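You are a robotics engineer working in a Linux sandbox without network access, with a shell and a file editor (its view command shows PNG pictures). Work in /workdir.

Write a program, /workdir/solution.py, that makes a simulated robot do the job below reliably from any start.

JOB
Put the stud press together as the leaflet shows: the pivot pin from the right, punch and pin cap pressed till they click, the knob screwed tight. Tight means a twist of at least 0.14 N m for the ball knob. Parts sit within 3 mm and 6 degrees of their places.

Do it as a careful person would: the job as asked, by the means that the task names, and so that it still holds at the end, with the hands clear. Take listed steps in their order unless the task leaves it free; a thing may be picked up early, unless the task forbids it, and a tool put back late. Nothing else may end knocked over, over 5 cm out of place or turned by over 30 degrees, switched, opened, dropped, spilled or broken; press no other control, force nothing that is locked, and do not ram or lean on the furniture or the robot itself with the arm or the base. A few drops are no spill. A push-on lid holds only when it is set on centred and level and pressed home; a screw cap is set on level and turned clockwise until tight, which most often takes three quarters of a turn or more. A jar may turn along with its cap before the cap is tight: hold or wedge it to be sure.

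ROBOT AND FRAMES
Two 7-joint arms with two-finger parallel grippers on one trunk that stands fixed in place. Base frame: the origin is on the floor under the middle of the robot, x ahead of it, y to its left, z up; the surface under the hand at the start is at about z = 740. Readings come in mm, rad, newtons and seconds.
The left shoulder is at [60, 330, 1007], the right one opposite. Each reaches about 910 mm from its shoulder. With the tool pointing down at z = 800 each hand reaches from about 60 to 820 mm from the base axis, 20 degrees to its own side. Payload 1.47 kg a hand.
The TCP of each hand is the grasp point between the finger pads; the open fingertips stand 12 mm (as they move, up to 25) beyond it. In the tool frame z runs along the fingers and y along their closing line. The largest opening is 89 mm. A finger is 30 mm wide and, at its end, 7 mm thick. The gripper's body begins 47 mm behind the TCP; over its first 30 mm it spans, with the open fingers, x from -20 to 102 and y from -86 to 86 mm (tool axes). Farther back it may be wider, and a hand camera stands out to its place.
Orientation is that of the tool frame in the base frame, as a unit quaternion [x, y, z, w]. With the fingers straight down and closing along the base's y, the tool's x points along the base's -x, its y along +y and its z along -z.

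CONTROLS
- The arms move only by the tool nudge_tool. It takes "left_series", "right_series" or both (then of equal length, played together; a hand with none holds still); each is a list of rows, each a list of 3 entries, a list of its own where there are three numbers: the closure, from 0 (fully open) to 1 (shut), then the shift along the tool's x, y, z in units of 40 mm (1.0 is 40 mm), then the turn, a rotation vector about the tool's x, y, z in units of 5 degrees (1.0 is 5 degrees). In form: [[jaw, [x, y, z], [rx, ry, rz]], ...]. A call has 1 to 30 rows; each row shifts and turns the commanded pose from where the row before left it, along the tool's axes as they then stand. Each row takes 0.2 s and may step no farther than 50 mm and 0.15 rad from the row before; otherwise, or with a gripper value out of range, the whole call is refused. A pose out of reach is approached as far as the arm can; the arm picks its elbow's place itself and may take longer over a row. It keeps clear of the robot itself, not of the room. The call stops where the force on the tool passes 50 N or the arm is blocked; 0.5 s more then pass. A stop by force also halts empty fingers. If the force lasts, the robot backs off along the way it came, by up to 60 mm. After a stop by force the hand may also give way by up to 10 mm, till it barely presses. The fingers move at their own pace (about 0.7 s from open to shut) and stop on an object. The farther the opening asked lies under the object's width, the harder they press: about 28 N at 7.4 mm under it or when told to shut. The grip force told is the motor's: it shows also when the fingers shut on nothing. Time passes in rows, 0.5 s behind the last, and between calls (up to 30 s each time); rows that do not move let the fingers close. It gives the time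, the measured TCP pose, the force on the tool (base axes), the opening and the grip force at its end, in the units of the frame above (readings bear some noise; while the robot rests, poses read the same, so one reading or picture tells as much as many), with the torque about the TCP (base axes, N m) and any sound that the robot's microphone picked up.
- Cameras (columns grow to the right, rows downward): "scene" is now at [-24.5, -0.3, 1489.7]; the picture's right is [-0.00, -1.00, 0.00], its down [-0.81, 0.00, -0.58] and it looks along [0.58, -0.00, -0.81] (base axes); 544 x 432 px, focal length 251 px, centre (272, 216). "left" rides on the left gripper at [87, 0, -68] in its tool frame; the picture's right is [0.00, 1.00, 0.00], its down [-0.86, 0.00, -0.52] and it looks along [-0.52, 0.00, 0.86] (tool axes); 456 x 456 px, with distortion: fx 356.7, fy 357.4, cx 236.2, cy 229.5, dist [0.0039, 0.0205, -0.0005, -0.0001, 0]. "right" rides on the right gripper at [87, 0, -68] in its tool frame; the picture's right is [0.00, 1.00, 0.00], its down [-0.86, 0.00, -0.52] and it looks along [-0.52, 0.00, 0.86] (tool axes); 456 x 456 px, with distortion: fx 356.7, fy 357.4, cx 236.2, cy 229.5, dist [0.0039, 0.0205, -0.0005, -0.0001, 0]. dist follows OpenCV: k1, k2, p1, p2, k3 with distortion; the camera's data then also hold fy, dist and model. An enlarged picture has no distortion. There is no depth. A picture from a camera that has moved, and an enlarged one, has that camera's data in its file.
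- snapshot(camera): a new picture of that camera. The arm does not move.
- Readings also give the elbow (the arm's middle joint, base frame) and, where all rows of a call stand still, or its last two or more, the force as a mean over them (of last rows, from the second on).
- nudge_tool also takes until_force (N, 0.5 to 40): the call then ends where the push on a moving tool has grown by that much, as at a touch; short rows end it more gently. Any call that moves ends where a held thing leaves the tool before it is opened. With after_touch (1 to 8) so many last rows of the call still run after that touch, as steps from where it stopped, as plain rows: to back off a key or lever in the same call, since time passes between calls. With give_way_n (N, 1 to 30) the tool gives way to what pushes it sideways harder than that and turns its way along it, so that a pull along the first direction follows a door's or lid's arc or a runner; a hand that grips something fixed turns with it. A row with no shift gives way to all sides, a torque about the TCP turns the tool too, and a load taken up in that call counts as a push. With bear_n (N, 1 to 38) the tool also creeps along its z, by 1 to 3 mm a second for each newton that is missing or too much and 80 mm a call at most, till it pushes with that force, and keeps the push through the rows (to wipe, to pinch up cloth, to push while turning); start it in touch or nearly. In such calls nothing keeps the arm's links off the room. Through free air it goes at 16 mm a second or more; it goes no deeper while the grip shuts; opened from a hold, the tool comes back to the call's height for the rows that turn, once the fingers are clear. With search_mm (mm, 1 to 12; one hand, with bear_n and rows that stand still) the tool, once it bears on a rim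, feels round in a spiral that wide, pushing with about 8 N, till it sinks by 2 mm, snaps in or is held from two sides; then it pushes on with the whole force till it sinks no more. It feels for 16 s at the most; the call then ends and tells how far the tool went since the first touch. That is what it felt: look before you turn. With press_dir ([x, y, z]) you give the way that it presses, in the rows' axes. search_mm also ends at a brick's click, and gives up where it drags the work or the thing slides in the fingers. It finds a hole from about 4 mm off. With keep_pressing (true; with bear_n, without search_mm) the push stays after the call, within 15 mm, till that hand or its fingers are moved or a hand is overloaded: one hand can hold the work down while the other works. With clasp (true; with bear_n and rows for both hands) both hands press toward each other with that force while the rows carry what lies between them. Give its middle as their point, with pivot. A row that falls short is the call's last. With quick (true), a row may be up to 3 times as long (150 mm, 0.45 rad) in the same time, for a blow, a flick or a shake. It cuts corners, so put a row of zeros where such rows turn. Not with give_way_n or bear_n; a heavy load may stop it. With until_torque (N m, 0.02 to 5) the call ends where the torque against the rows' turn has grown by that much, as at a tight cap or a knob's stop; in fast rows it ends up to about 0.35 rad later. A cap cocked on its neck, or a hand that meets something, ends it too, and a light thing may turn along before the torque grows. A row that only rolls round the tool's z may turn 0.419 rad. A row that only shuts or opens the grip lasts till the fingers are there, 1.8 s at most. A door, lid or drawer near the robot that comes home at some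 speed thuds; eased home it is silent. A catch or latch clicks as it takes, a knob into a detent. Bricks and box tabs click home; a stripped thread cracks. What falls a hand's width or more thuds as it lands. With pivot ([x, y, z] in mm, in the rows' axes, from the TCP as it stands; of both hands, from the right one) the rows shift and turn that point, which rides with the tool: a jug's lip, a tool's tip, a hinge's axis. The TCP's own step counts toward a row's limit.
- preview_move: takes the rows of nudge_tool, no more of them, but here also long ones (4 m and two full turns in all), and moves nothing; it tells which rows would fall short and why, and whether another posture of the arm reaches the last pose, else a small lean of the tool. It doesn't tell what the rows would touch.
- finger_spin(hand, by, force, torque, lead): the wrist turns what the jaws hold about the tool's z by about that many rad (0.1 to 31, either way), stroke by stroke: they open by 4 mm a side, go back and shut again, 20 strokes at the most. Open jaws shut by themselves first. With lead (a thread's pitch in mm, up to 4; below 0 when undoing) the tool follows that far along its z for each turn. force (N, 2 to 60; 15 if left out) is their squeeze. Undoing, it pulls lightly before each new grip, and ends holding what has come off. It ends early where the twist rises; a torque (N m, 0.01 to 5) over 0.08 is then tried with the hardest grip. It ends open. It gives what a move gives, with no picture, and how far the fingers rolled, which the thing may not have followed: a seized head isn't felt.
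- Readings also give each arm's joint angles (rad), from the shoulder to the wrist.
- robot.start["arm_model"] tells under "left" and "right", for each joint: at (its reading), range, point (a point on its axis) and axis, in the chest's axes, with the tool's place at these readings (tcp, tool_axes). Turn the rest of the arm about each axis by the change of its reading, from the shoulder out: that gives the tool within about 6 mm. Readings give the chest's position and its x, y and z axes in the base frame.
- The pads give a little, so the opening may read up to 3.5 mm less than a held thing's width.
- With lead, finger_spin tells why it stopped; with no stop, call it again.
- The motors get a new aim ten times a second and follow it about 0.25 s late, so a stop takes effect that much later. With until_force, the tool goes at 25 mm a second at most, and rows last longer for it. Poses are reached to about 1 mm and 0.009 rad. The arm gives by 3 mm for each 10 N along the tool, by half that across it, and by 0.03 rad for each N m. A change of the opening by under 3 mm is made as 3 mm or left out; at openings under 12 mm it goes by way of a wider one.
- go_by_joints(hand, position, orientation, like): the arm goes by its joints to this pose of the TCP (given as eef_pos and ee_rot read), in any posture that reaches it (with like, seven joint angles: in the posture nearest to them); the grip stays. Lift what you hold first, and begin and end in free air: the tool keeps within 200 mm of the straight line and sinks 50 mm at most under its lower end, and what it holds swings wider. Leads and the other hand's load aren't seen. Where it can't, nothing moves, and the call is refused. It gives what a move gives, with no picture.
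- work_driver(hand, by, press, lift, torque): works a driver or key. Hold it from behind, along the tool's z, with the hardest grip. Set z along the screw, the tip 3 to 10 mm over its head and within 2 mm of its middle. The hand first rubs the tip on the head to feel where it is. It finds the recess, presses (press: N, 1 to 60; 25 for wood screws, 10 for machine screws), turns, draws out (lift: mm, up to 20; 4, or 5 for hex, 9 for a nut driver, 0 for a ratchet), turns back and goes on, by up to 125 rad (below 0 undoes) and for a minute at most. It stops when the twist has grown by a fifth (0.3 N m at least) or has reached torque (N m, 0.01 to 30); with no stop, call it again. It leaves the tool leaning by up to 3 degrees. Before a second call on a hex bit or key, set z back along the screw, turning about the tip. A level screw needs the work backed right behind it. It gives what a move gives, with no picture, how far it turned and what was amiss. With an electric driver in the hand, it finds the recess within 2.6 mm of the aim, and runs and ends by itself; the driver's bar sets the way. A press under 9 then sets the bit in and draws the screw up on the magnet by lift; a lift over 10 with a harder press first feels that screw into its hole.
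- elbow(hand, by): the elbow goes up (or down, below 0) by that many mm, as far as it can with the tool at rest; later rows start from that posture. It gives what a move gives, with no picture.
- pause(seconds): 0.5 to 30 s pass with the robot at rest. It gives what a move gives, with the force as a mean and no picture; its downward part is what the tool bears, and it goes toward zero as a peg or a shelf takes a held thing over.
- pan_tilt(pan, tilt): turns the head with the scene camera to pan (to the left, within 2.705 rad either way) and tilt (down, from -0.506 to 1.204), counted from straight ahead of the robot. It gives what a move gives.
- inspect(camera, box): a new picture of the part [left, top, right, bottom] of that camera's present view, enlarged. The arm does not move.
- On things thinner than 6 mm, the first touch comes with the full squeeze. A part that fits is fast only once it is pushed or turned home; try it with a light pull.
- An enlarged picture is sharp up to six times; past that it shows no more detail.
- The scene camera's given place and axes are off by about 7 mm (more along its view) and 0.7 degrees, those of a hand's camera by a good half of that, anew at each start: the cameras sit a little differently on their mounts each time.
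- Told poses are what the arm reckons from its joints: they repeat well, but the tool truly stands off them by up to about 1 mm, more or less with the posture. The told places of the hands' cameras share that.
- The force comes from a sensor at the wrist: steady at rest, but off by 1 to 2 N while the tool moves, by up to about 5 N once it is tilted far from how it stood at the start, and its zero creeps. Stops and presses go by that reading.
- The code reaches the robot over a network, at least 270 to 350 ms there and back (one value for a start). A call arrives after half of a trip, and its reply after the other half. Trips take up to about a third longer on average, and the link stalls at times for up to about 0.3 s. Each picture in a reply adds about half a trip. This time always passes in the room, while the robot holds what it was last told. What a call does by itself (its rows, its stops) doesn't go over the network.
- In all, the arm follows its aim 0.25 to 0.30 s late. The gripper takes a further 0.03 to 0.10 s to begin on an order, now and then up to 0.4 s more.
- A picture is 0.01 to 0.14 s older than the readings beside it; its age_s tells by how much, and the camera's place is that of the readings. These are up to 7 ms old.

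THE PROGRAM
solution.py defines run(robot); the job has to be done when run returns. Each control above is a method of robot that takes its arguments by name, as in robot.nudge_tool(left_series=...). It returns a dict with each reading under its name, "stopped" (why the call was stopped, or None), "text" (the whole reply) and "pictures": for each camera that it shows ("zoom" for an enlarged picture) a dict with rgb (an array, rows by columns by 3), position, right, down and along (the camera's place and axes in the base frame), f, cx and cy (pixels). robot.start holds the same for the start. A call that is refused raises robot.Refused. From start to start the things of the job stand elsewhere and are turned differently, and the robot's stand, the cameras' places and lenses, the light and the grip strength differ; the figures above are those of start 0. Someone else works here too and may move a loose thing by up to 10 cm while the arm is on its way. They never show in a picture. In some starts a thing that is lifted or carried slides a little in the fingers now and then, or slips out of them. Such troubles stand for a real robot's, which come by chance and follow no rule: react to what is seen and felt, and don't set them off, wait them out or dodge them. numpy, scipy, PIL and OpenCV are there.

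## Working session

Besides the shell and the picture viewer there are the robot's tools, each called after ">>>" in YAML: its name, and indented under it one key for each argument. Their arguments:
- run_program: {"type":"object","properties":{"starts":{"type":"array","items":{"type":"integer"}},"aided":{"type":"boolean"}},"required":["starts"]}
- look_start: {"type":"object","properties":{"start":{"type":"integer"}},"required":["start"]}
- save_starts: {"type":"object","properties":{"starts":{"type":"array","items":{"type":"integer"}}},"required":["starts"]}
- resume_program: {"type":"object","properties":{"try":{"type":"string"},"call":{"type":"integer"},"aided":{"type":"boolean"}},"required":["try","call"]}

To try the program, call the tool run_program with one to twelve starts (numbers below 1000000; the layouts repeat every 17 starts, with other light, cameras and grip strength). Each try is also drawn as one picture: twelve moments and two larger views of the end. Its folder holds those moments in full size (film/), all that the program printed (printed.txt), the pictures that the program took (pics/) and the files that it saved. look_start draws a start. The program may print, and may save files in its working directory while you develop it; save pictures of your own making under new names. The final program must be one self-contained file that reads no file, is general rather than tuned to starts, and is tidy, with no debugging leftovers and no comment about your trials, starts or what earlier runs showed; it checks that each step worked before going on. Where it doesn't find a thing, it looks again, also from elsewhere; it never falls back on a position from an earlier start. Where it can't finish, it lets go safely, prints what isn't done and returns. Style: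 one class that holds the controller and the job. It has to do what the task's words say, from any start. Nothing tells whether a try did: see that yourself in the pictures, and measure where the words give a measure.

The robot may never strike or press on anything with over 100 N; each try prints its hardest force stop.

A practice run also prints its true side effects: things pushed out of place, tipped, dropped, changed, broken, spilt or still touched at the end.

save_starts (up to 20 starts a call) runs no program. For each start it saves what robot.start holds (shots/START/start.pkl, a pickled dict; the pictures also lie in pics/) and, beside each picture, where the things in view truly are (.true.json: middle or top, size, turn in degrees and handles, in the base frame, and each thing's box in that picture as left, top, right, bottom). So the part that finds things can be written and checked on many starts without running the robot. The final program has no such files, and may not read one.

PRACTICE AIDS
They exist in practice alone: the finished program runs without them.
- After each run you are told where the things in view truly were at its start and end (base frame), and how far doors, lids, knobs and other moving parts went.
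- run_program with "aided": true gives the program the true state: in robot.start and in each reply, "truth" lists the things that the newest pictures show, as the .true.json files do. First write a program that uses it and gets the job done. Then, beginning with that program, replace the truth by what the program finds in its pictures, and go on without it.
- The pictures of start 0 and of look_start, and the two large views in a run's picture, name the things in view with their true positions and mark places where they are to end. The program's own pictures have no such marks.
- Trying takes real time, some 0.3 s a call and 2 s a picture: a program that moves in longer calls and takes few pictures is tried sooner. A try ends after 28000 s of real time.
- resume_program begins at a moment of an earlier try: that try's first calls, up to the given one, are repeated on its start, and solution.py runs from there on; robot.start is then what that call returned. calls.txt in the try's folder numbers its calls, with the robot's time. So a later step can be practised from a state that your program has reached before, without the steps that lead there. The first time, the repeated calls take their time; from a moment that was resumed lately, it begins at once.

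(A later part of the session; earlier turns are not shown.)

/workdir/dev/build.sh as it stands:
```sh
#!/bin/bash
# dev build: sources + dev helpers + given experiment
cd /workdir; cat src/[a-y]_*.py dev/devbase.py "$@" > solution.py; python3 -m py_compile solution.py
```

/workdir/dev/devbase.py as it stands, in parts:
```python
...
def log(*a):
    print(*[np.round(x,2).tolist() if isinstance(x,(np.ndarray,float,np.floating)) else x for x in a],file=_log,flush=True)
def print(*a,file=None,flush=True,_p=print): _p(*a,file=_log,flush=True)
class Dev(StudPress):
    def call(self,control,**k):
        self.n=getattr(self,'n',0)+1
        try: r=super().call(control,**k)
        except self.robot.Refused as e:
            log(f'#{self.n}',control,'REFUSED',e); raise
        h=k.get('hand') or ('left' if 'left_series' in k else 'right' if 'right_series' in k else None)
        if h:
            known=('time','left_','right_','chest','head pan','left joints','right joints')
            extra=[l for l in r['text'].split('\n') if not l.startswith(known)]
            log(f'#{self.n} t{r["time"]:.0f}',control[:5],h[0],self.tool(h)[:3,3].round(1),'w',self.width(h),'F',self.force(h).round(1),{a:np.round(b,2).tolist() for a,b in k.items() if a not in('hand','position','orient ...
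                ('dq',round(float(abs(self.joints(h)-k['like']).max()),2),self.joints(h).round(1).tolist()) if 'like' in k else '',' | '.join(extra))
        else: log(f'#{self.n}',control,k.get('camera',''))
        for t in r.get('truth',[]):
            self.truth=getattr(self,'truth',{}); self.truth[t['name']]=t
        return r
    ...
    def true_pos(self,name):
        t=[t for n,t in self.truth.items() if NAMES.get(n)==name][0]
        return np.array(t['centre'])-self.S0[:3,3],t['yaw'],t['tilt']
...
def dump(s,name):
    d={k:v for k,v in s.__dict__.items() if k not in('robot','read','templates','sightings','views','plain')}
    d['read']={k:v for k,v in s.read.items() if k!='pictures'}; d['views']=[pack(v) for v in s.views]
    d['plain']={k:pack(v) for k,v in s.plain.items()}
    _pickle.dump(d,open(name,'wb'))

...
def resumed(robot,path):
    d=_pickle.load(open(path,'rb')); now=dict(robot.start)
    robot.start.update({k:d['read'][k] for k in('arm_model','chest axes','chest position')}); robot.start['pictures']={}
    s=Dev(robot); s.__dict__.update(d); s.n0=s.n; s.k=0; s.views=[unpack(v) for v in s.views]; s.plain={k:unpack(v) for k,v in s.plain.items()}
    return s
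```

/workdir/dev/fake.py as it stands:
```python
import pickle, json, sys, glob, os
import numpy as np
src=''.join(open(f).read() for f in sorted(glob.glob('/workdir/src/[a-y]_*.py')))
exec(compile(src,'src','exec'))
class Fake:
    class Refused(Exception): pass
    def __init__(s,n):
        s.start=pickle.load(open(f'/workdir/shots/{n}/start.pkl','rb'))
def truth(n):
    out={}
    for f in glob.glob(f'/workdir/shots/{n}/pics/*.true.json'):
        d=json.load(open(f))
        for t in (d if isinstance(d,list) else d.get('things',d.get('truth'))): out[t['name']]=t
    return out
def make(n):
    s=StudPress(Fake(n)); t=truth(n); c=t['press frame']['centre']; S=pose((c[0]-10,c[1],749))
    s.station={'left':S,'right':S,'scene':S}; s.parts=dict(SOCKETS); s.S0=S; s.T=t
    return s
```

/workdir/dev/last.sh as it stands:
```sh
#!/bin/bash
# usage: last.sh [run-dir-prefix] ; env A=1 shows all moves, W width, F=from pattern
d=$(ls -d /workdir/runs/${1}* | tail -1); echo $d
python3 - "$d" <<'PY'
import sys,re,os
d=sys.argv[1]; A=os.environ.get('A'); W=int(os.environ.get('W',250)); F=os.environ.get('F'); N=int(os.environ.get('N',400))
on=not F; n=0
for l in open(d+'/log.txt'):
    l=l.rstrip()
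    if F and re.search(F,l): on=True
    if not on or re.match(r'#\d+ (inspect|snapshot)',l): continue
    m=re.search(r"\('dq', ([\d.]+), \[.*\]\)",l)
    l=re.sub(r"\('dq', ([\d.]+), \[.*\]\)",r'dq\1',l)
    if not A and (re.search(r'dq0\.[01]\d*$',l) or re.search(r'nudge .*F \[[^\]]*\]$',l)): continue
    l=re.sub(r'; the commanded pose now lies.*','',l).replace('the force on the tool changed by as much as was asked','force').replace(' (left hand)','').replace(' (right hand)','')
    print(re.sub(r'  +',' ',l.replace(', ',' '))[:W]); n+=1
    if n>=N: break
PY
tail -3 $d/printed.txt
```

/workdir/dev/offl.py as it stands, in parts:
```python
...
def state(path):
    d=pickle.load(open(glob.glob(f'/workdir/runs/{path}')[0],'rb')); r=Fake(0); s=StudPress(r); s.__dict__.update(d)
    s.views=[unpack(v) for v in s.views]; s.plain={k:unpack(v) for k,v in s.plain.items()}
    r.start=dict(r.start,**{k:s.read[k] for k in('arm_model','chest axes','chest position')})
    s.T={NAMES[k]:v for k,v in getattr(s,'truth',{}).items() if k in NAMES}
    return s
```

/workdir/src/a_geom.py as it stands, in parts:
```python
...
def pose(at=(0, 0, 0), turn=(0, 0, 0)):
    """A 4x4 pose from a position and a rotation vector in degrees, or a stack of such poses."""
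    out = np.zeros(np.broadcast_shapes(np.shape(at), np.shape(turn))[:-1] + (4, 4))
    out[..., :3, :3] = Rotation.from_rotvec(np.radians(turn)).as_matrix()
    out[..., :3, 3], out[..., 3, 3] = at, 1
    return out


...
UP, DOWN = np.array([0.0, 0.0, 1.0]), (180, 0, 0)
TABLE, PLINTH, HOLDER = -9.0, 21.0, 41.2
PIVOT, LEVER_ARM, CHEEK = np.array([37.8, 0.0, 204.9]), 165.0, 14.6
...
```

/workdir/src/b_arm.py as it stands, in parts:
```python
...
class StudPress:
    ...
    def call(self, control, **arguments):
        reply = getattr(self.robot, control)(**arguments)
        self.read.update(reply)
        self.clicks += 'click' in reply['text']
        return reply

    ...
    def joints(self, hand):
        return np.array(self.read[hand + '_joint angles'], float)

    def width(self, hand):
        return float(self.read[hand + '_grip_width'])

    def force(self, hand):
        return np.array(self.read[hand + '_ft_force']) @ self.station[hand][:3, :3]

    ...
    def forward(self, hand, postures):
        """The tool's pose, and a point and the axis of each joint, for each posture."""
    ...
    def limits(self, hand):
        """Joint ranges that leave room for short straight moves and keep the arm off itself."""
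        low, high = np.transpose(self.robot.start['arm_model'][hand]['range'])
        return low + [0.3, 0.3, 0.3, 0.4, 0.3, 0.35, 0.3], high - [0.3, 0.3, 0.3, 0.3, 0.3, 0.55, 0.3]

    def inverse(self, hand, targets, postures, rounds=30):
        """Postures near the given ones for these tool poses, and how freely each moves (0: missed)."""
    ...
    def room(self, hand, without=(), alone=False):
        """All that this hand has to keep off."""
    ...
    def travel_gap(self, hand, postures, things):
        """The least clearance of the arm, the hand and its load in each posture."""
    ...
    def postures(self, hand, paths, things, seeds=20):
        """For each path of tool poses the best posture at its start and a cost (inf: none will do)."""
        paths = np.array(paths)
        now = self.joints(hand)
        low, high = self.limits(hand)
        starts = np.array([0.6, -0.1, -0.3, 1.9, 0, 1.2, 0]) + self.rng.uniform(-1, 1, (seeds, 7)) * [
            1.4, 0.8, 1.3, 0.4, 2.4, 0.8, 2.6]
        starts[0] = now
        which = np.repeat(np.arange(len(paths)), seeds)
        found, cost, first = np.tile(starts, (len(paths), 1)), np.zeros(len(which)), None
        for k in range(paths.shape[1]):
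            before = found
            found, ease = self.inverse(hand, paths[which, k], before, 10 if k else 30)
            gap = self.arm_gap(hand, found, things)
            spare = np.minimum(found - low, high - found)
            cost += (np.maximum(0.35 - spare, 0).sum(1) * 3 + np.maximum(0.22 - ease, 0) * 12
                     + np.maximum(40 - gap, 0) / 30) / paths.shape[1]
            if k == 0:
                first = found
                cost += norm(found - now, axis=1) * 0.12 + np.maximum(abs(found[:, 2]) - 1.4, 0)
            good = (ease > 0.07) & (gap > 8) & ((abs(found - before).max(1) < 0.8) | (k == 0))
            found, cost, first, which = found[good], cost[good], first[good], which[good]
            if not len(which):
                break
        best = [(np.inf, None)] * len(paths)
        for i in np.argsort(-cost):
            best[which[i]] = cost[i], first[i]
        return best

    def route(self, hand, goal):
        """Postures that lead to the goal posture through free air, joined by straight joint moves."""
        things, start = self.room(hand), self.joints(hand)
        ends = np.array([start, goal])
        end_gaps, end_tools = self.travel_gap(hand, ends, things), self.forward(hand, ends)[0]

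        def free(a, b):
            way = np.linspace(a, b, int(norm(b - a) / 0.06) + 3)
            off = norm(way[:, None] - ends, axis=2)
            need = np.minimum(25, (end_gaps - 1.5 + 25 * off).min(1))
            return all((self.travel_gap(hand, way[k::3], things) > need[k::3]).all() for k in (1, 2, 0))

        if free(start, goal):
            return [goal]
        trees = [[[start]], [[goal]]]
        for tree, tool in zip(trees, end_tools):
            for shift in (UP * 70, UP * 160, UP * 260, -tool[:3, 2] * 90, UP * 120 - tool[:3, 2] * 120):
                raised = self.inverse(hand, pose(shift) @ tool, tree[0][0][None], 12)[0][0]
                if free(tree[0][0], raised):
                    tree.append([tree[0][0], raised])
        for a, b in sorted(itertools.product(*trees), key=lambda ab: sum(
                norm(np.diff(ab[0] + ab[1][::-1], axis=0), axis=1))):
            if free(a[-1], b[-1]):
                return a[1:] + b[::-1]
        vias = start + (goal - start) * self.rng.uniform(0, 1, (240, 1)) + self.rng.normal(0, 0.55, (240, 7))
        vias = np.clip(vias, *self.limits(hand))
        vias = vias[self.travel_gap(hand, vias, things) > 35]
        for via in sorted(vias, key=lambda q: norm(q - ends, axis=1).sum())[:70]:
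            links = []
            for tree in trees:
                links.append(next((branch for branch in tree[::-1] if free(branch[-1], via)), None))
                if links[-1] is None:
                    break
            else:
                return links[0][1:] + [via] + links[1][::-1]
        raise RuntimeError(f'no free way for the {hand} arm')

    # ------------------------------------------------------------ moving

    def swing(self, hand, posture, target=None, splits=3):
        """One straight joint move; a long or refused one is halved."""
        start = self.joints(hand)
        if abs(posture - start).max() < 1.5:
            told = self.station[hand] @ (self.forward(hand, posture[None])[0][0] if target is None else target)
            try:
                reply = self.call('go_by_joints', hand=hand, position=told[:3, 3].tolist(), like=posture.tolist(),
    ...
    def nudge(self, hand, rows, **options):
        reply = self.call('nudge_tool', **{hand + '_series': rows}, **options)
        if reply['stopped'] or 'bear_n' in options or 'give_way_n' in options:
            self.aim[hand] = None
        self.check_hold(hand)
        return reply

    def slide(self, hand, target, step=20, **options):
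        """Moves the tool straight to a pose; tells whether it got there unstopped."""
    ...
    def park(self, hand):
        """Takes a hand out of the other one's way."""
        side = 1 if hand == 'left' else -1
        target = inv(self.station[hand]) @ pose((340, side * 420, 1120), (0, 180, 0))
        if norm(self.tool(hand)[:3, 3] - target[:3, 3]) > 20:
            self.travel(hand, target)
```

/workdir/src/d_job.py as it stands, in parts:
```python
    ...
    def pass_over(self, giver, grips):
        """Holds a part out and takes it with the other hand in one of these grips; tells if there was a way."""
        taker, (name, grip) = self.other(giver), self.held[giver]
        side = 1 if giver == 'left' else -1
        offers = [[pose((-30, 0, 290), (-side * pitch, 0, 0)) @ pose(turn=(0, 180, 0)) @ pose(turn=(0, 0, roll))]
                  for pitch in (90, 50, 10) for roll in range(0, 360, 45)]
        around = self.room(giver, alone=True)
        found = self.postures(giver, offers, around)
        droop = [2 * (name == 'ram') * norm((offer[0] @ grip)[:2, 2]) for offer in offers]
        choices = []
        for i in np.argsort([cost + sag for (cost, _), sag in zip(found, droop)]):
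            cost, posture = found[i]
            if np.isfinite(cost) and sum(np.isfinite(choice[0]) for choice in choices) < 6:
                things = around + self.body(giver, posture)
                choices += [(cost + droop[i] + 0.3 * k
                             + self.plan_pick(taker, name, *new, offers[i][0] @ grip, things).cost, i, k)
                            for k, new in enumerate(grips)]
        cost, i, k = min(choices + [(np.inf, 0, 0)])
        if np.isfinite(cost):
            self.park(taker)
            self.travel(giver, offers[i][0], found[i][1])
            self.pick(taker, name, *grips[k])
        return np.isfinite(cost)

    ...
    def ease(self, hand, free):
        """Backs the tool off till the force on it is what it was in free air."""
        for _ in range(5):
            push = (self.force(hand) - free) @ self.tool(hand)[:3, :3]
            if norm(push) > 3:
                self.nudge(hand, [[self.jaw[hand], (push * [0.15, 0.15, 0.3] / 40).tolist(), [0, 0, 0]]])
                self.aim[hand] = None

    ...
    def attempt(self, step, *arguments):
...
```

```bash
cd /workdir && python3 - <<'E'
p='src/b_arm.py'; s=open(p).read()
a=s.index("    def route(self"); b=s.index("    # ------------------------------------------------------------ moving")
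s=s[:a]+'''    def route(self, hand, goal):
        """Postures that lead to the goal posture through free air, joined by straight joint moves."""
        things, start = self.room(hand), self.joints(hand)
        ends = np.array([start, goal])
        end_gaps, end_tools = self.travel_gap(hand, ends, things), self.forward(hand, ends)[0]

        def advance(a, b):
            """The last free posture on the way from a to b."""
            way = np.linspace(a, b, int(norm(b - a) / 0.05) + 3)
            need = np.minimum(22, (end_gaps - 1.5 + 25 * norm(way[:, None] - ends, axis=2)).min(1))
            for k in range(1, len(way), 12):
                tight = np.flatnonzero(self.travel_gap(hand, way[k:k + 12], things) < need[k:k + 12])
                if len(tight):
                    return way[max(k + tight[0] - 3, 0)]
            return b

        def grow(tree, toward):
            branch = min(tree, key=lambda branch: norm((branch[-1] - toward) * [2, 2, 1.5, 1.5, 1, 1, 0.5]))
            reached = advance(branch[-1], toward)
            if reached is toward or norm(reached - branch[-1]) > 0.1:
                tree.append(branch + [reached])
            return reached is toward

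        if advance(start, goal) is goal:
            return [goal]
        trees = [[[start]], [[goal]]]
        shifts = [(UP * up - tool[:3, 2] * back, tool) for up, back in ((0, 90), (70, 0), (120, 120), (160, 0), (260, 0))
                  for tool in end_tools]
        for k in range(900):
            tree = trees[k % 2]
            if k < len(shifts):
                toward = self.inverse(hand, pose(shifts[k][0]) @ shifts[k][1], ends[k % 2][None], 12)[0][0]
            else:
                near = tree[self.rng.integers(len(tree))][-1] if k % 3 else start + (goal - start) * self.rng.random()
                toward = np.clip(near + self.rng.normal(0, 0.55, 7), *self.limits(hand))
            size = len(tree)
            grow(tree, toward)
            if len(tree) > size and grow(trees[1 - k % 2], tree[-1][-1]):
                rest, way = trees[0][-1] + trees[1][-1][-2::-1], [start]
                while len(rest) > 1:
                    skip = next((i for i in range(len(rest) - 1, 1, -1) if advance(rest[0], rest[i]) is rest[i]), 1)
                    rest = rest[skip:]
                    way.append(rest[0])
                return way[1:]
        raise RuntimeError(f'no free way for the {hand} arm')

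'''+s[b:]
open(p,'w').write(s)
E
cat > /tmp/t1.py <<'E'
exec(open('/workdir/dev/offl.py').read())
s=state('023_start16/s_die.pkl')
for h in s.hands: print(h,s.joints(h),s.tool(h)[:3,3],s.travel_gap(h,s.joints(h)[None],s.room(h)))
for h in s.hands:
  for rep in range(3):
    side=1 if h=='left' else -1
    target=inv(s.station[h])@pose((340,side*420,1120),(0,180,0))
    q=s.postures(h,[[target]],s.room(h),60)[0][1]
    t=time.time()
    try: w=s.route(h,q); print(h,len(w),time.time()-t,[s.forward(h,x[None])[0][0][:3,3].round() for x in w])
    except RuntimeError as e: print(e,time.time()-t)
E
timeout 500 python3 /tmp/t1.py
```

```text
left [ 1.43  0.89 -0.29  1.45 -0.66  1.7   2.42] [-26.74 -50.14  91.96] [27.41]
right [ 0.3   0.92 -0.12  1.07  0.65  1.86  0.67] [124.76 -82.29 124.08] [35.88]
left 3 3.772578239440918 [array([-130.,  -21.,  112.]), array([-184.,  392.,   82.]), array([-78., 409., 370.])]
left 4 3.156153678894043 [array([-92., -34., 110.]), array([-179.,  117.,  151.]), array([-106.,  323.,  409.]), array([-78., 409., 370.])]
left 4 2.2601583003997803 [array([-46., -86.,  87.]), array([-223.,  203.,  156.]), array([-79., 409., 460.]), array([-78., 409., 370.])]
right 1 0.032094717025756836 [array([ -81., -430.,  372.])]
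right 1 0.031043052673339844 [array([ -81., -430.,  372.])]
right 1 0.03241372108459473 [array([ -81., -430.,  372.])]
```

View /workdir/runs/023_start16/film.png

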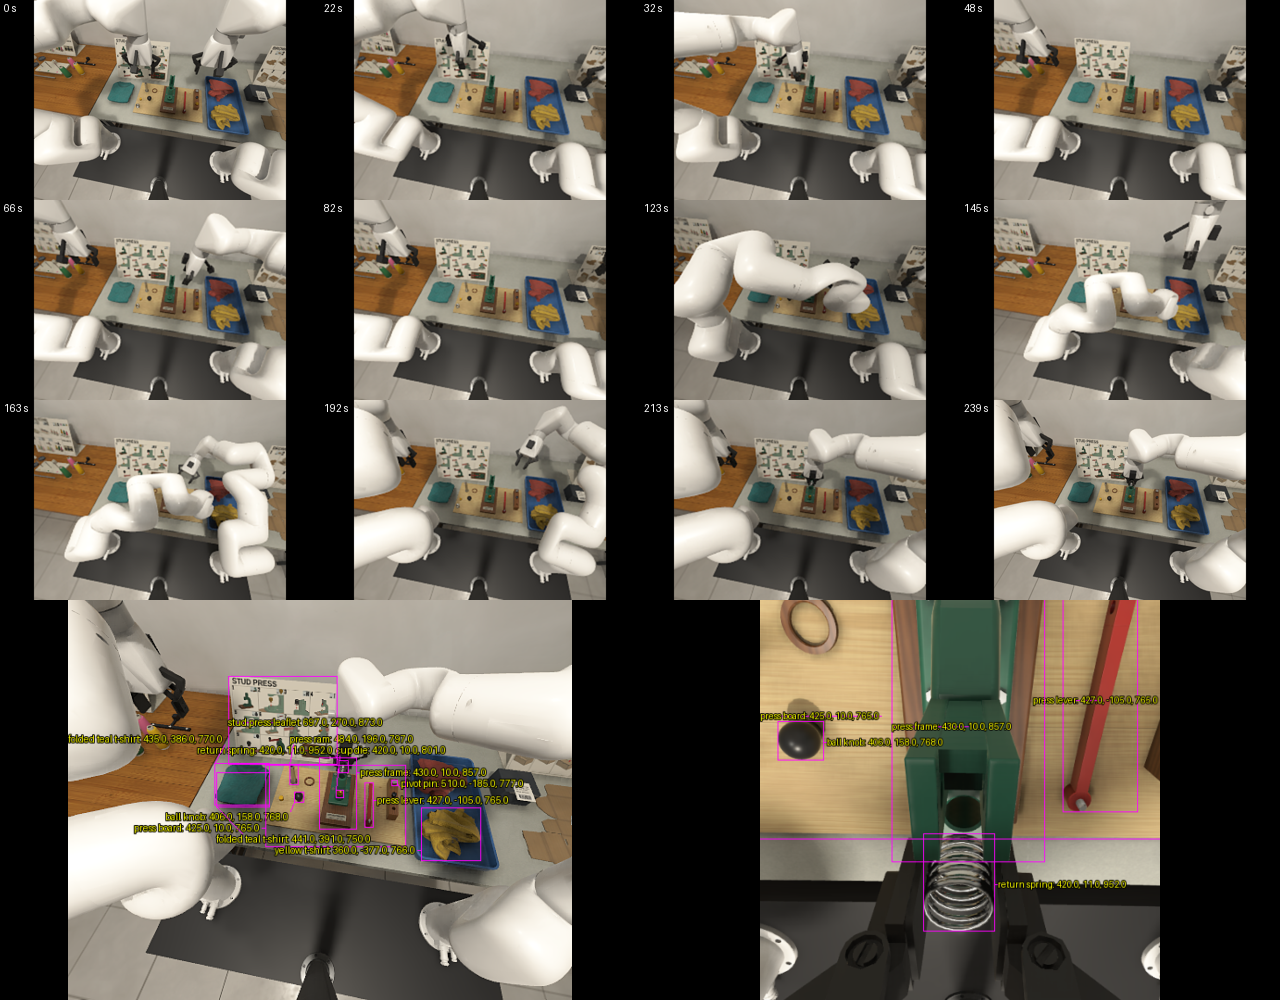

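```bash
cd /workdir && python3 - <<'E'
p='src/b_arm.py'; s=open(p).read()
s=s.replace("""                cost += norm(found - now, axis=1) * 0.12 + np.maximum(abs(found[:, 2]) - 1.4, 0)
""","""                across = self.forward(hand, found)[1][:, 5, 1] * -SIDE[hand]
                cost += norm(found - now, axis=1) * 0.12 + np.maximum(abs(found[:, 2]) - 1.4, 0) + np.maximum(across, 0) / 200
""")
s=s.replace("""        side = 1 if hand == 'left' else -1
        target = inv(self.station[hand]) @ pose((340, side * 420, 1120), (0, 180, 0))""","""        target = inv(self.station[hand]) @ pose((340, SIDE[hand] * 420, 1120), (0, 180, 0))""")
open(p,'w').write(s)
p='src/a_geom.py'; s=open(p).read()
s=s.replace("TABLE, PLINTH","SIDE = {'left': 1, 'right': -1}\nTABLE, PLINTH")
open(p,'w').write(s)
p='src/c_eye.py'; s=open(p).read()
s=s.replace("side = 1 if hand == 'left' else -1","side = SIDE[hand]")
open(p,'w').write(s)
p='src/d_job.py'; s=open(p).read()
s=s.replace("        side = 1 if giver == 'left' else -1\n","").replace("(-side * pitch, 0, 0)","(-SIDE[giver] * pitch, 0, 0)")
open(p,'w').write(s)
E
cat > dev/steps.py <<'E'
ORDER=['die','spring','ram','punch','lever','pin','cap','knob']
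def steps(s,last='knob',strict=True):
    for name in ORDER[:ORDER.index(last)+1]:
        if name in s.done: continue
        log('=====',name)
        if name in ORDER[:3]: s.attempt(s.drop_in,name)
        elif strict: getattr(s,'fit_'+name)()
        else: s.attempt(getattr(s,'fit_'+name))
        s.done.append(name); dump(s,f's_{name}.pkl'); log('CHECKPOINT',name,s.n)
E
cat > dev/e9.py <<'E'
def run(robot):
    s=resumed(robot,'/workdir/runs/023_start16/s_die.pkl'); steps(s,'pin')
E
dev/build.sh dev/steps.py dev/e9.py
```

```text
(no output)
```

>>> resume_program:
  try: "023_start16"
  call: 84
  aided: true

```text
start 16: the program crashed; ended at 532 s after 207 calls; force stops 0; side effects: press frame is still touched; press ram is still touched; press punch is still touched; picture: runs/024_start16/film.png
truly, at the start (base frame, mm): cup die middle [400.0, -185.0, 791.0], turned -90.0 degrees; return spring middle [333.0, 228.0, 762.0], turned -100.0 degrees; press ram middle [484.0, 196.0, 797.0], turned 158.0 degrees; press lever middle [426.0, -105.0, 765.0], turned -90.0 degrees; pivot pin middle [510.0, -185.0, 777.0], turned 90.0 degrees; stud punch middle [455.0, -185.0, 792.0], turned -90.0 degrees; pin cap middle [396.0, 224.0, 756.0], turned -143.0 degrees; ball knob middle [406.0, 158.0, 768.0], turned -155.0 degrees; press frame middle [430.0, 10.0, 857.0], turned -90.0 degrees; press board middle [425.0, 10.0, 765.0], turned -90.0 degrees; folded teal t-shirt middle [435.0, 386.0, 770.0], turned -89.0 degrees; folded teal t-shirt middle [441.0, 391.0, 750.0], turned -91.0 degrees; yellow t-shirt middle [360.0, -377.0, 766.0], its own corners (two of the hem, then the upper outer ends) [[416.0, -332.0, 760.0], [413.0,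 -364.0, 745.0], [357.0, -349.0, 745.0], [414.0, -481.0, 745.0]], the middle of its top edge [326.0, -393.0, 748.0], 23% lying open; stud press leaflet middle [697.0, 270.0, 873.0], turned -88.0 degrees
truly, at the end (base frame, mm): cup die middle [420.0, 10.0, 801.0], turned -30.0 degrees; return spring middle [420.0, 11.0, 920.0], turned -107.0 degrees; press ram middle [420.0, 11.0, 898.0], turned -56.0 degrees; press lever middle [427.0, -105.0, 765.0], turned -90.0 degrees; pivot pin middle [510.0, -185.0, 777.0], turned 90.0 degrees; stud punch middle [420.0, 10.0, 848.0], turned 123.0 degrees; pin cap middle [396.0, 224.0, 756.0], turned -143.0 degrees; ball knob middle [406.0, 158.0, 768.0], turned -155.0 degrees; press frame middle [430.0, 10.0, 857.0], turned -90.0 degrees; press board middle [425.0, 10.0, 765.0], turned -90.0 degrees; folded teal t-shirt middle [435.0, 386.0, 770.0], turned -89.0 degrees; stud press leaflet middle [697.0, 270.0, 873.0], turned -88.0 degrees; folded teal t-shirt middle [441.0, 391.0, 750.0], turned -91.0 degrees; yellow t-shirt middle [360.0, -377.0, 766.0], its own corners (two of the hem, then the upper outer ends) [[416.0, -332.0, 760.0], [413.0, -364.0, 745.0], [357.0, -349.0, 745.0], [414.0, -481.0, 745.0]], the middle of its top edge [326.0, -393.0, 748.0], 23% lying open; shirt tray middle [470.0, -385.0, 760.0], turned -90.0 degrees; red t-shirt middle [585.0, -378.0, 767.0], its own corners (two of the hem, then the upper outer ends) [[674.0, -358.0, 746.0], [604.0, -299.0, 759.0], [530.0, -290.0, 755.0], [620.0, -479.0, 745.0]], the middle of its top edge [478.0, -345.0, 758.0], 24% lying open
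Traceback (most recent call last):
  File "solution.py", line 1429, in run
    s=resumed(robot,'/workdir/runs/023_start16/s_die.pkl'); steps(s,'pin')
                                                            ~~~~~^^^^^^^^^
  File "solution.py", line 1425, in steps
    elif strict: getattr(s,'fit_'+name)()
                 ~~~~~~~~~~~~~~~~~~~~~~^^
  File "solution.py", line 1300, in fit_punch
    raise RuntimeError("the punch doesn't click")
RuntimeError: the punch doesn't click
```

```bash
cd /workdir; dev/last.sh 024 | cut -c1-260
```

```text
/workdir/runs/024_start16
===== spring
#87 go_by_joints REFUSED it found no way there; nothing moved
#89 go_by_joints REFUSED it found no way there; nothing moved
#90 go_by_joints REFUSED it found no way there; nothing moved
Trying again: the left arm refuses its way.
#92 t177 nudge l [-149.1 -10.4 90.4] w 47.6 F [1.8 1.2 -2.3] {'until_force': 12} left hand out of reach approached as far as the arm can: row 1 (row 1: the arm would meet the other arm; short by 15.0 mm and 0.0 rad)
#94 t181 nudge r [154.7 -99.8 153.3] w 88.8 F [-0.5 0.4 -0.4] {'until_force': 12}
#95 go_by_joints REFUSED it found no way there; nothing moved
#96 go_by_joints REFUSED it found no way there; nothing moved
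#97 go_by_joints REFUSED it found no way there; nothing moved
Trying again: the left arm refuses its way.
#99 t186 nudge l [-149.1 -10.4 90.3] w 59.6 F [1.7 1.3 -2.2] {'until_force': 12}
#101 t188 nudge r [154.6 -99.7 153.4] w 88.8 F [-0.6 0.5 -0.3] {'until_force': 12} right hand out of reach approached as far as the arm can: row 1 (row 1: the arm would meet the other arm; short by 14.0 mm and 0.0 rad)
#107 go_by_joints REFUSED it found no way there; nothing moved
#109 go_by_joints REFUSED it found no way there; nothing moved
 M1 spring r at [-86.9 217.6 -0.2] ax [-0.002 -0.003 -1.0] d [-0.2 -0.5 -0.1] 0.2 r-f 0.1 ev [0.59] sh [0.72] ('true' [-87.0 218.0 13.0] 0)
#116 t214 nudge r [-87.6 217.0 31.9] w 46.0 F [-0.5 -0.2 -0.3] {'until_force': 7}
#124 go_by_joints REFUSED it found no way there; nothing moved
#125 go_by_joints REFUSED it found no way there; nothing moved
 M2 spring srl at [-0.1 0.0 188.3] ax [-0.001 -0.003 -1.0] d [0.2 -0.0 -0.0] 0.2 r-f 0.3 ev [-0.07 0.36 0.24] sh [0.03 0.65 0.57] ('true' [0.0 1.0 201.0] 0)
 M3 spring srl at [0.2 -0.5 169.1] ax [0.014 -0.014 -1.0] d [0.8 -0.5 0.9] 1.0 r-f 0.2 ev [-0.05 0.28 0.17] sh [0.02 0.62 0.56] ('true' [-1.0 1.0 181.0] 0)
#139 t250 nudge r [-0.5 0.9 190.2] w 25.2 F [-0.2 0.2 0.8] {'until_force': 6} stopped in row 4: force
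 M4 spring srl at [0.7 3.3 157.7] ax [-0.005 0.003 -1.0] d [0.8 3.2 -0.8] 0.4 r-f 0.2 ev [-0.07 0.26 0.36] sh [0.01 0.59 0.62] ('true' [-1.0 2.0 171.0] 0)
Trying again: the spring doesn't sit right.
#146 t261 nudge l [-105.9 -61.7 192.7] w 71.6 F [1.2 1.0 -2.1] {'until_force': 12} left hand out of reach approached as far as the arm can: row 3 (row 3: the arm would meet the other arm; short by 15.0 mm and 0.0 rad)
#148 t265 nudge r [-0.8 -1.1 285.4] w 49.2 F [-0.1 0.1 -0.0] {'until_force': 12}
 M5 spring r at [0.6 2.3 157.7] ax [0.005 0.006 -1.0] d [-0.2 -1.0 0.0] 0.6 r-f 0.3 ev [0.28] sh [0.61] ('true' [-1.0 2.0 171.0] 0)
#157 t283 nudge r [0.3 2.8 189.7] w 46.4 F [-0.1 0.3 0.5] {'until_force': 7}
 M6 spring srl at [0.3 0.5 190.2] ax [0.008 0.004 -1.0] d [-0.0 0.5 1.3] 0.6 r-f 0.2 ev [0.12 0.44 0.31] sh [0.86 0.56 0.59] ('true' [-1.0 1.0 203.0] 1)
 M7 spring srl at [0.7 0.1 168.3] ax [-0.006 0.004 -1.0] d [1.0 0.3 0.0] 0.3 r-f 0.3 ev [0.08 0.23 0.28] sh [0.82 0.59 0.66] ('true' [-1.0 1.0 181.0] 1)
#175 t313 nudge r [-0.4 -0.4 189.1] w 25.2 F [-0.4 0.2 0.7] {'until_force': 6} stopped in row 4: force
 M8 spring srl at [-0.2 -0.5 157.2] ax [0.009 -0.03 -1.0] d [-0.3 -0.1 -1.3] 1.8 r-f 0.2 ev [0.08 0.3 0.26] sh [0.75 0.58 0.6] ('true' [-1.0 0.0 171.0] 0)
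CHECKPOINT spring 180
===== ram
 M9 ram l at [64.1 185.5 10.0] ax [-0.0 0.0 1.0] d [0.1 -0.4 -0.0] 0.0 r-f 0.3 ev [0.38] sh [0.85] ('true' [64.0 186.0 48.0] 0)
#188 t335 nudge l [64.1 186.1 95.5] w 38.4 F [-0.2 -0.1 -0.0] {'until_force': 7}
 M10 ram lr at [-41.5 -82.9 278.4] ax [0.163 0.971 0.173] d [-5.4 1.8 -4.6] 13.6 r-f 1.3 ev [0.31 0.15] sh [0.82 0.74] ('true' [-36.0 -47.0 284.0] 80)
#199 t356 nudge r [-46.0 -107.7 273.7] w 48.4 F [0.4 1.5 0.3] {'until_force': 7}
 M11 ram srl at [-1.2 0.9 297.2] ax [0.075 0.001 -0.997] d [2.1 1.0 0.9] 4.3 r-f 0.5 ev [0.0 0.26 0.41] sh [0.0 0.87 0.68] ('true' [2.0 1.0 259.0] 176)
 M12 ram srl at [0.0 -0.2 276.1] ax [0.003 0.005 -1.0] d [0.5 -0.3 -0.3] 0.0 r-f 0.2 ev [0.0 0.38 0.33] sh [0.0 0.88 0.71] ('true' [0.0 0.0 238.0] 180)
#219 t394 nudge r [2.9 -1.0 208.8] w 27.6 F [-0.9 0.4 2.0] {'until_force': 6}
 M13 ram srl at [0.2 -0.3 184.2] ax [-0.001 0.0 -1.0] d [0.1 -0.3 -0.3] 0.0 r-f 0.3 ev [0.0 0.11 0.14] sh [0.05 0.72 0.77] ('true' [0.0 0.0 146.0] 180)
CHECKPOINT ram 224
===== punch
 M14 punch l at [35.2 -195.4 41.2] ax [0.003 -0.0 -1.0] d [0.1 -0.4 -0.0] 0.2 r-f 0.2 ev [0.74] sh [0.94] ('true' [35.0 -195.0 43.0] 0)
#231 t415 nudge l [34.8 -195.3 68.1] w 37.2 F [-0.2 -0.3 0.3] {'until_force': 7}
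 M15 punch lr at [-30.9 -24.7 290.4] ax [0.022 -1.0 -0.009] d [-0.7 1.9 0.1] 1.5 r-f 0.1 ev [0.34 0.24] sh [0.55 0.8] ('true' [-32.0 -24.0 290.0] 89)
#242 t440 nudge r [-30.6 -50.3 290.4] w 28.4 F [0.0 1.4 -0.3] {'until_force': 7}
 M16 punch lr at [-30.4 18.8 274.2] ax [0.0 -0.751 0.661] d [-0.4 -1.3 0.8] 1.3 r-f 0.1 ev [0.1 0.19] sh [0.59 0.58] ('true' [-30.0 21.0 273.0] 130)
#261 t475 nudge l [-26.3 42.7 276.2] w 37.2 F [-1.2 -0.5 0.4] {'until_force': 7}
 M17 punch srl at [-31.2 0.8 107.7] ax [0.004 -0.007 1.0] d [-0.7 0.8 0.3] 0.4 r-f 0.3 ev [0.03 0.3 0.33] sh [0.81 0.75 0.75] ('true' [-31.0 1.0 105.0] 179)
#282 t513 nudge r [-0.1 0.2 210.1] w 48.0 F [-0.5 0.5 0.5] {'until_force': 7}
#285 t518 nudge l [-16.3 -1.1 90.0] w 17.2 F [0.4 0.7 -1.6] {'until_force': 6}
 M18 punch l at [0.3 -0.1 107.0] ax [0.003 -0.005 1.0] d [-0.1 0.1 -0.0] 0.0 r-f 0.0 ev [0.23] sh [0.72] ('true' [0.0 0.0 105.0] 179)
#287 t521 nudge r [0.0 -0.7 219.0] w 27.6 F [-0.5 0.5 -0.1] {'until_force': 6}
 M19 punch l at [0.3 -0.1 106.3] ax [0.003 -0.004 1.0] d [0.0 -0.0 0.0] 0.1 r-f 0.1 ev [0.16] sh [0.65] ('true' [0.0 0.0 104.0] 179)
#289 t525 nudge r [0.8 -0.1 217.2] w 27.6 F [-1.3 -2.0 10.3] {'bear_n': 12 'press_dir': [-0.0 0.0 1.0]}
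#290 t529 nudge r [1.3 0.1 211.6] w 27.6 F [-3.1 -4.1 17.4] {'bear_n': 22 'press_dir': [-0.01 0.0 1.0]}
#291 t532 nudge r [3.1 0.5 183.4] w 26.8 F [-1.8 -4.2 26.2] {'bear_n': 32 'press_dir': [-0.01 0.0 1.0]}
  File "solution.py", line 1300, in fit_punch
    raise RuntimeError("the punch doesn't click")
RuntimeError: the punch doesn't click
```

View /workdir/m1.png

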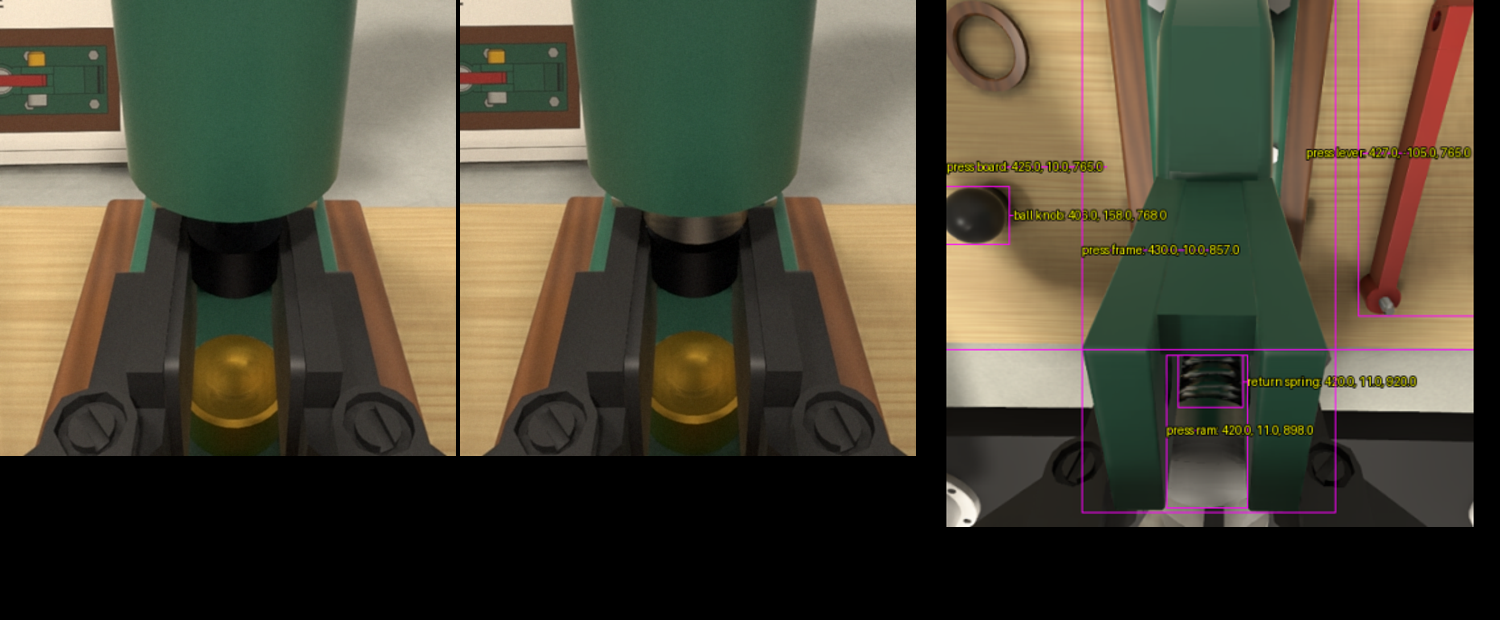

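```bash
cd /workdir && grep -i "sound\|thud\|click" runs/015_start10/log.txt | cut -c1-300; cat > dev/e10.py <<'E'
def run(robot):
    s=resumed(robot,'/workdir/runs/024_start16/s_ram.pkl'); s.n=288
    s.read.update(robot.start); s.jaw={'left':1.0,'right':1.0}; s.aim={}
    r=s.call('pause',seconds=0.5); log(r['text'].replace('\n',' | '), list(r.keys()))
    def rep(t):
        r=s.call('snapshot',camera='left'); log(t,'L',s.tool('left')[:3,3],s.force('left'),s.width('left'),'R',s.tool('right')[:3,3],s.force('right'),s.width('right'),s.true_pos('punch'),s.true_pos('ram'),s.clicks)
    rep('start')
    for k in range(9):
        s.nudge('right',[[1.0,[0,0,1.5/40],[0,0,0]]]+[[1.0,[0,0,0],[0,0,0]]]*3); rep(k)
    s.nudge('right',[[1.0,[0,0,-4/40],[0,0,0]]]*3); rep('back')
    for k in range(4):
        s.nudge('right',[[1.0,[0,0,-2/40],[0,0,0]]]+[[1.0,[0,0,0],[0,0,0]]]*3); rep(k)
E
dev/build.sh dev/e10.py
```

```text
#87 t151 nudge l [-1.9, 2.1, 307.2] w 39.2 F [0.1, 0.1, 0.0]   heard: thud, thud
```

>>> resume_program:
  try: "024_start16"
  call: 288
  aided: true

```text
refused: call: 1 to 281 in that try
```

```bash
cd /workdir; head -2 runs/025*/log.txt | cut -c1-1800; W=300 dev/last.sh 025 | tail -n +4
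```

```text
head: cannot open 'runs/025*/log.txt' for reading: No such file or directory
ls: cannot access '/workdir/runs/025*': No such file or directory
Traceback (most recent call last):
  File "<stdin>", line 4, in <module>
FileNotFoundError: [Errno 2] No such file or directory: '/log.txt'
tail: cannot open '/printed.txt' for reading: No such file or directory
```

```bash
cd /workdir && sed -i "s/log(f'#{self.n}',control,'REFUSED',e); raise/log(f'#{self.n}',control,'REFUSED',e); self.n-=1; raise/" dev/devbase.py && sed -i 's/s.n=288/s.n=278/' dev/e10.py && dev/build.sh dev/e10.py; tail -6 runs/024_start16/calls.txt
```

```text
276 518.0 s inspect
277 520.8 s nudge_tool
278 521.2 s inspect
279 525.4 s nudge_tool
280 528.7 s nudge_tool
281 532.0 s nudge_tool
```

>>> resume_program:
  try: "024_start16"
  call: 278
  aided: true

```text
start 16: the program ran to its end; ended at 551 s after 30 calls; force stops 0; side effects: press ram is still touched; press punch is still touched; picture: runs/025_start16/film.png
truly, at the start (base frame, mm): cup die middle [400.0, -185.0, 791.0], turned -90.0 degrees; return spring middle [333.0, 228.0, 762.0], turned -100.0 degrees; press ram middle [484.0, 196.0, 797.0], turned 158.0 degrees; press lever middle [426.0, -105.0, 765.0], turned -90.0 degrees; pivot pin middle [510.0, -185.0, 777.0], turned 90.0 degrees; stud punch middle [455.0, -185.0, 792.0], turned -90.0 degrees; pin cap middle [396.0, 224.0, 756.0], turned -143.0 degrees; ball knob middle [406.0, 158.0, 768.0], turned -155.0 degrees; press frame middle [430.0, 10.0, 857.0], turned -90.0 degrees; press board middle [425.0, 10.0, 765.0], turned -90.0 degrees; folded teal t-shirt middle [435.0, 386.0, 770.0], turned -89.0 degrees; folded teal t-shirt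 middle [441.0, 391.0, 750.0], turned -91.0 degrees; yellow t-shirt middle [360.0, -377.0, 766.0], its own corners (two of the hem, then the upper outer ends) [[416.0, -332.0, 760.0], [413.0, -364.0, 745.0], [357.0, -349.0, 745.0], [414.0, -481.0, 745.0]], the middle of its top edge [326.0, -393.0, 748.0], 23% lying open; stud press leaflet middle [697.0, 270.0, 873.0], turned -88.0 degrees
truly, at the end (base frame, mm): cup die middle [419.0, 10.0, 801.0], turned -30.0 degrees; return spring middle [419.0, 10.0, 920.0], turned -104.0 degrees; press ram middle [419.0, 10.0, 916.0], turned -63.0 degrees; press lever middle [426.0, -105.0, 765.0], turned -90.0 degrees; pivot pin middle [510.0, -185.0, 777.0], turned 90.0 degrees; stud punch middle [417.0, 10.0, 849.0], turned 123.0 degrees; ball knob middle [406.0, 158.0, 768.0], turned -155.0 degrees; press frame middle [429.0, 10.0, 857.0], turned -90.0 degrees; press board middle [425.0, 10.0, 765.0], turned -90.0 degrees; folded teal t-shirt middle [435.0, 386.0, 770.0], turned -89.0 degrees; stud press leaflet middle [697.0, 270.0, 873.0], turned -88.0 degrees; folded teal t-shirt middle [441.0, 391.0, 750.0], turned -91.0 degrees; yellow t-shirt middle [360.0, -377.0, 766.0], its own corners (two of the hem, then the upper outer ends) [[416.0, -332.0, 760.0], [413.0, -364.0, 745.0], [357.0, -349.0, 745.0], [414.0, -481.0, 745.0]], the middle of its top edge [326.0, -393.0, 748.0], 23% lying open; shirt tray middle [470.0, -385.0, 760.0], turned -90.0 degrees; red t-shirt middle [585.0, -378.0, 767.0], its own corners (two of the hem, then the upper outer ends) [[674.0, -358.0, 746.0], [604.0, -299.0, 759.0], [530.0, -290.0, 755.0], [620.0, -479.0, 745.0]], the middle of its top edge [478.0, -345.0, 758.0], 24% lying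 open
```

```bash
cd /workdir; head -2 runs/025*/log.txt | cut -c1-1800; W=300 dev/last.sh 025 | tail -n +4
```

```text
#279 pause 
time: 520.0 | left_eef_pos: [401.7, 9.7, 836.8] | left_ee_rot: [0.707, 0.001, 0.707, -0.001] | left_ft_force: [0.4, 0.9, -1.3] | left_mean force: [0.32, 0.88, -1.51] | left_ft_torque: [-0.03, -0.17, -0.08] | left_grip_width: 17.2 | left_gripper_force: 24.7 | left_joint angles: [0.18, 0.942, 1.004, 2.531, -2.356, 2.166, 2.656] | left_elbow: [301.9, 241.0, 1155.9] | right_eef_pos: [420.2, 10.1, 972.9] | right_ee_rot: [1.0, 0.001, 0.002, -0.003] | right_ft_force: [0.1, 0.4, -2.0] | right_mean force: [0.03, 0.39, -1.98] | right_ft_torque: [-0.1, -0.06, 0.0] | right_grip_width: 28.0 | right_gripper_force: 25.2 | right_joint angles: [-0.161, 0.131, 0.96, 1.932, -0.119, 1.129, 0.843] | right_elbow: [134.1, -298.1, 1294.0] | chest position: [-0.1, -0.1, 1007.0] | chest axes: [[1.0, 0.0, 0.0], [0.0, 1.0, 0.0], [0.0, 0.0, 1.0]] | head pan, tilt: [0.155, 1.011] ['stopped', 'text', 'time', 'left_eef_pos', 'left_ee_rot', 'left_ft_force', 'left_mean force', 'left_ft_torque', 'left_grip_width', 'left_gripper_force', 'left_joint angles', 'left_elbow', 'right_eef_pos', 'right_ee_rot', 'right_ft_force', 'right_mean force', 'right_ft_torque', 'right_grip_width', 'right_gripper_force', 'right_joint angles', 'right_elbow', 'chest position', 'chest axes', 'head pan, tilt', 'truth', 'pictures']
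start L [-17.14 -1.16 87.44] [0.4 0.9 -1.3] 17.2 R [0.63 -0.78 224.41] [0.1 0.4 -2.0] 28.0 (array([ -3. 0. 100.]) 123.0 179) (array([ 0. 0. 161.]) -63.0 180) 0
0 L [-16.84 -1.07 87.24] [1.21 1.1 -2.8] 17.2 R [0.33 -0.58 223.61] [0.6 0.6 -0.2] 28.0 (array([ -3. 0. 100.]) 123.0 179) (array([ 0. 0. 160.]) -63.0 180) 0
1 L [-16.74 -0.97 86.85] [1.81 1.19 -4.6] 17.2 R [0.43 -0.58 222.61] [0.1 0.6 1.5] 28.0 (array([-2. 0. 99.]) 123.0 179) (array([ 0. 0. 159.]) -63.0 180) 0
2 L [-16.44 -0.97 86.65] [2.51 1.19 -5.9] 17.2 R [0.33 -0.98 222.01] [0.69 0.51 3.4] 28.0 (array([-2. 0. 99.]) 123.0 179) (array([ 0. 0. 159.]) -63.0 180) 0
3 L [-16.23 -0.87 86.35] [3.31 0.79 -7.1] 17.2 R [0.83 -0.59 221.11] [0.09 0.31 4.7] 28.0 (array([-2. 0. 99.]) 123.0 178) (array([ 0. 0. 158.]) -63.0 179) 0
4 L [-16.03 -1.17 86.15] [3.31 0.49 -7.8] 17.2 R [0.74 -0.49 220.61] [0.29 0.11 6.1] 28.0 (array([-2. 0. 98.]) 123.0 178) (array([ 0. 0. 157.]) -63.0 179) 0
5 L [-15.93 -1.07 85.65] [4.01 0.19 -9.19] 17.2 R [1.04 -0.39 219.61] [0.29 -0.49 7.7] 28.0 (array([-2. 0. 98.]) 123.0 178) (array([ 0. 0. 156.]) -63.0 179) 0
6 L [-16.23 -0.77 85.55] [4.01 -0.01 -9.59] 17.2 R [1.14 -0.29 219.31] [-0.42 -1.08 9.7] 28.0 (array([-2. 0. 98.]) 123.0 178) (array([ 0. 0. 156.]) -63.0 179) 0
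7 L [-15.54 -0.97 87.25] [3.81 0.59 -5.8] 17.2 R [0.45 -0.6 213.71] [0.4 -0.1 2.5] 28.0 (array([-1. 0. 99.]) 123.0 179) (array([ -1. 0. 150.]) -63.0 179) 0
8 L [-15.74 -0.87 86.85] [3.81 0.39 -6.69] 17.2 R [0.55 -0.5 213.31] [0.59 -0.19 4.5] 28.0 (array([-1. 0. 99.]) 123.0 178) (array([ -1. 0. 150.]) -63.0 179) 0
back L [-15.64 -1.27 88.95] [3.4 1.09 -0.4] 17.2 R [-0.47 -0.98 221.11] [0.71 1.49 -4.8] 28.0 (array([ -1. 0. 101.]) 123.0 179) (array([ -1. 0. 158.]) -63.0 180) 0
0 L [-17.24 -0.96 87.54] [0.4 0.4 -1.6] 17.2 R [0.13 -0.98 224.81] [0.0 0.4 -1.8] 28.0 (array([ -3. 0. 100.]) 123.0 178) (array([ -1. 0. 161.]) -63.0 180) 0
1 L [-17.24 -0.96 87.54] [0.2 0.6 -1.6] 17.2 R [-0.08 -0.77 226.61] [-0.2 0.5 -1.9] 28.0 (array([ -3. 0. 100.]) 123.0 178) (array([ -1. 0. 163.]) -63.0 180) 0
2 L [-17.24 -0.96 87.54] [0.2 0.7 -1.4] 17.2 R [-0.08 -0.87 228.81] [-0.1 0.4 -1.7] 28.0 (array([ -3. 0. 100.]) 123.0 178) (array([ -1. 0. 165.]) -63.0 180) 0
3 L [-17.24 -0.96 87.54] [0.3 0.4 -1.6] 17.2 R [0.12 -0.97 230.31] [-0.1 0.4 -1.8] 28.0 (array([ -3. 0. 100.]) 123.0 178) (array([ -1. 0. 167.]) -63.0 180) 0
```

```bash
cd /workdir && cat > dev/e10.py <<'E'
def run(robot):
    s=resumed(robot,'/workdir/runs/024_start16/s_ram.pkl'); s.n=278
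    s.read.update(robot.start); s.jaw={'left':1.0,'right':1.0}; s.aim={}
    def rep(t):
        r=s.call('snapshot',camera='left'); log(t,'L',s.tool('left')[:3,3],s.force('left'),'R',s.tool('right')[:3,3],s.force('right'),s.true_pos('punch')[0],s.true_pos('ram')[0],s.clicks)
    rep('start'); log(s.truth['press frame'])
    s.slide('right',pose(UP*8)@s.tool('right'))
    s.slide('left',pose((2.3,0,5))@s.tool('left')); rep('aligned')
    s.slide('right',pose(UP*-13)@s.tool('right'),3,until_force=4); rep('down')
    for k in range(12):
        s.nudge('right',[[1.0,[0,0,1.5/40],[0,0,0]]]+[[1.0,[0,0,0],[0,0,0]]]*3); rep(k)
        if s.clicks or s.force('right')[2]>21: break
    s.ease('right',np.array([0,0,-2.])); rep('eased')
    for k in range(4):
        s.nudge('right',[[1.0,[0,0,-2/40],[0,0,0]]]+[[1.0,[0,0,0],[0,0,0]]]*3); rep(k)
E
dev/build.sh dev/e10.py
```

```text
(no output)
```

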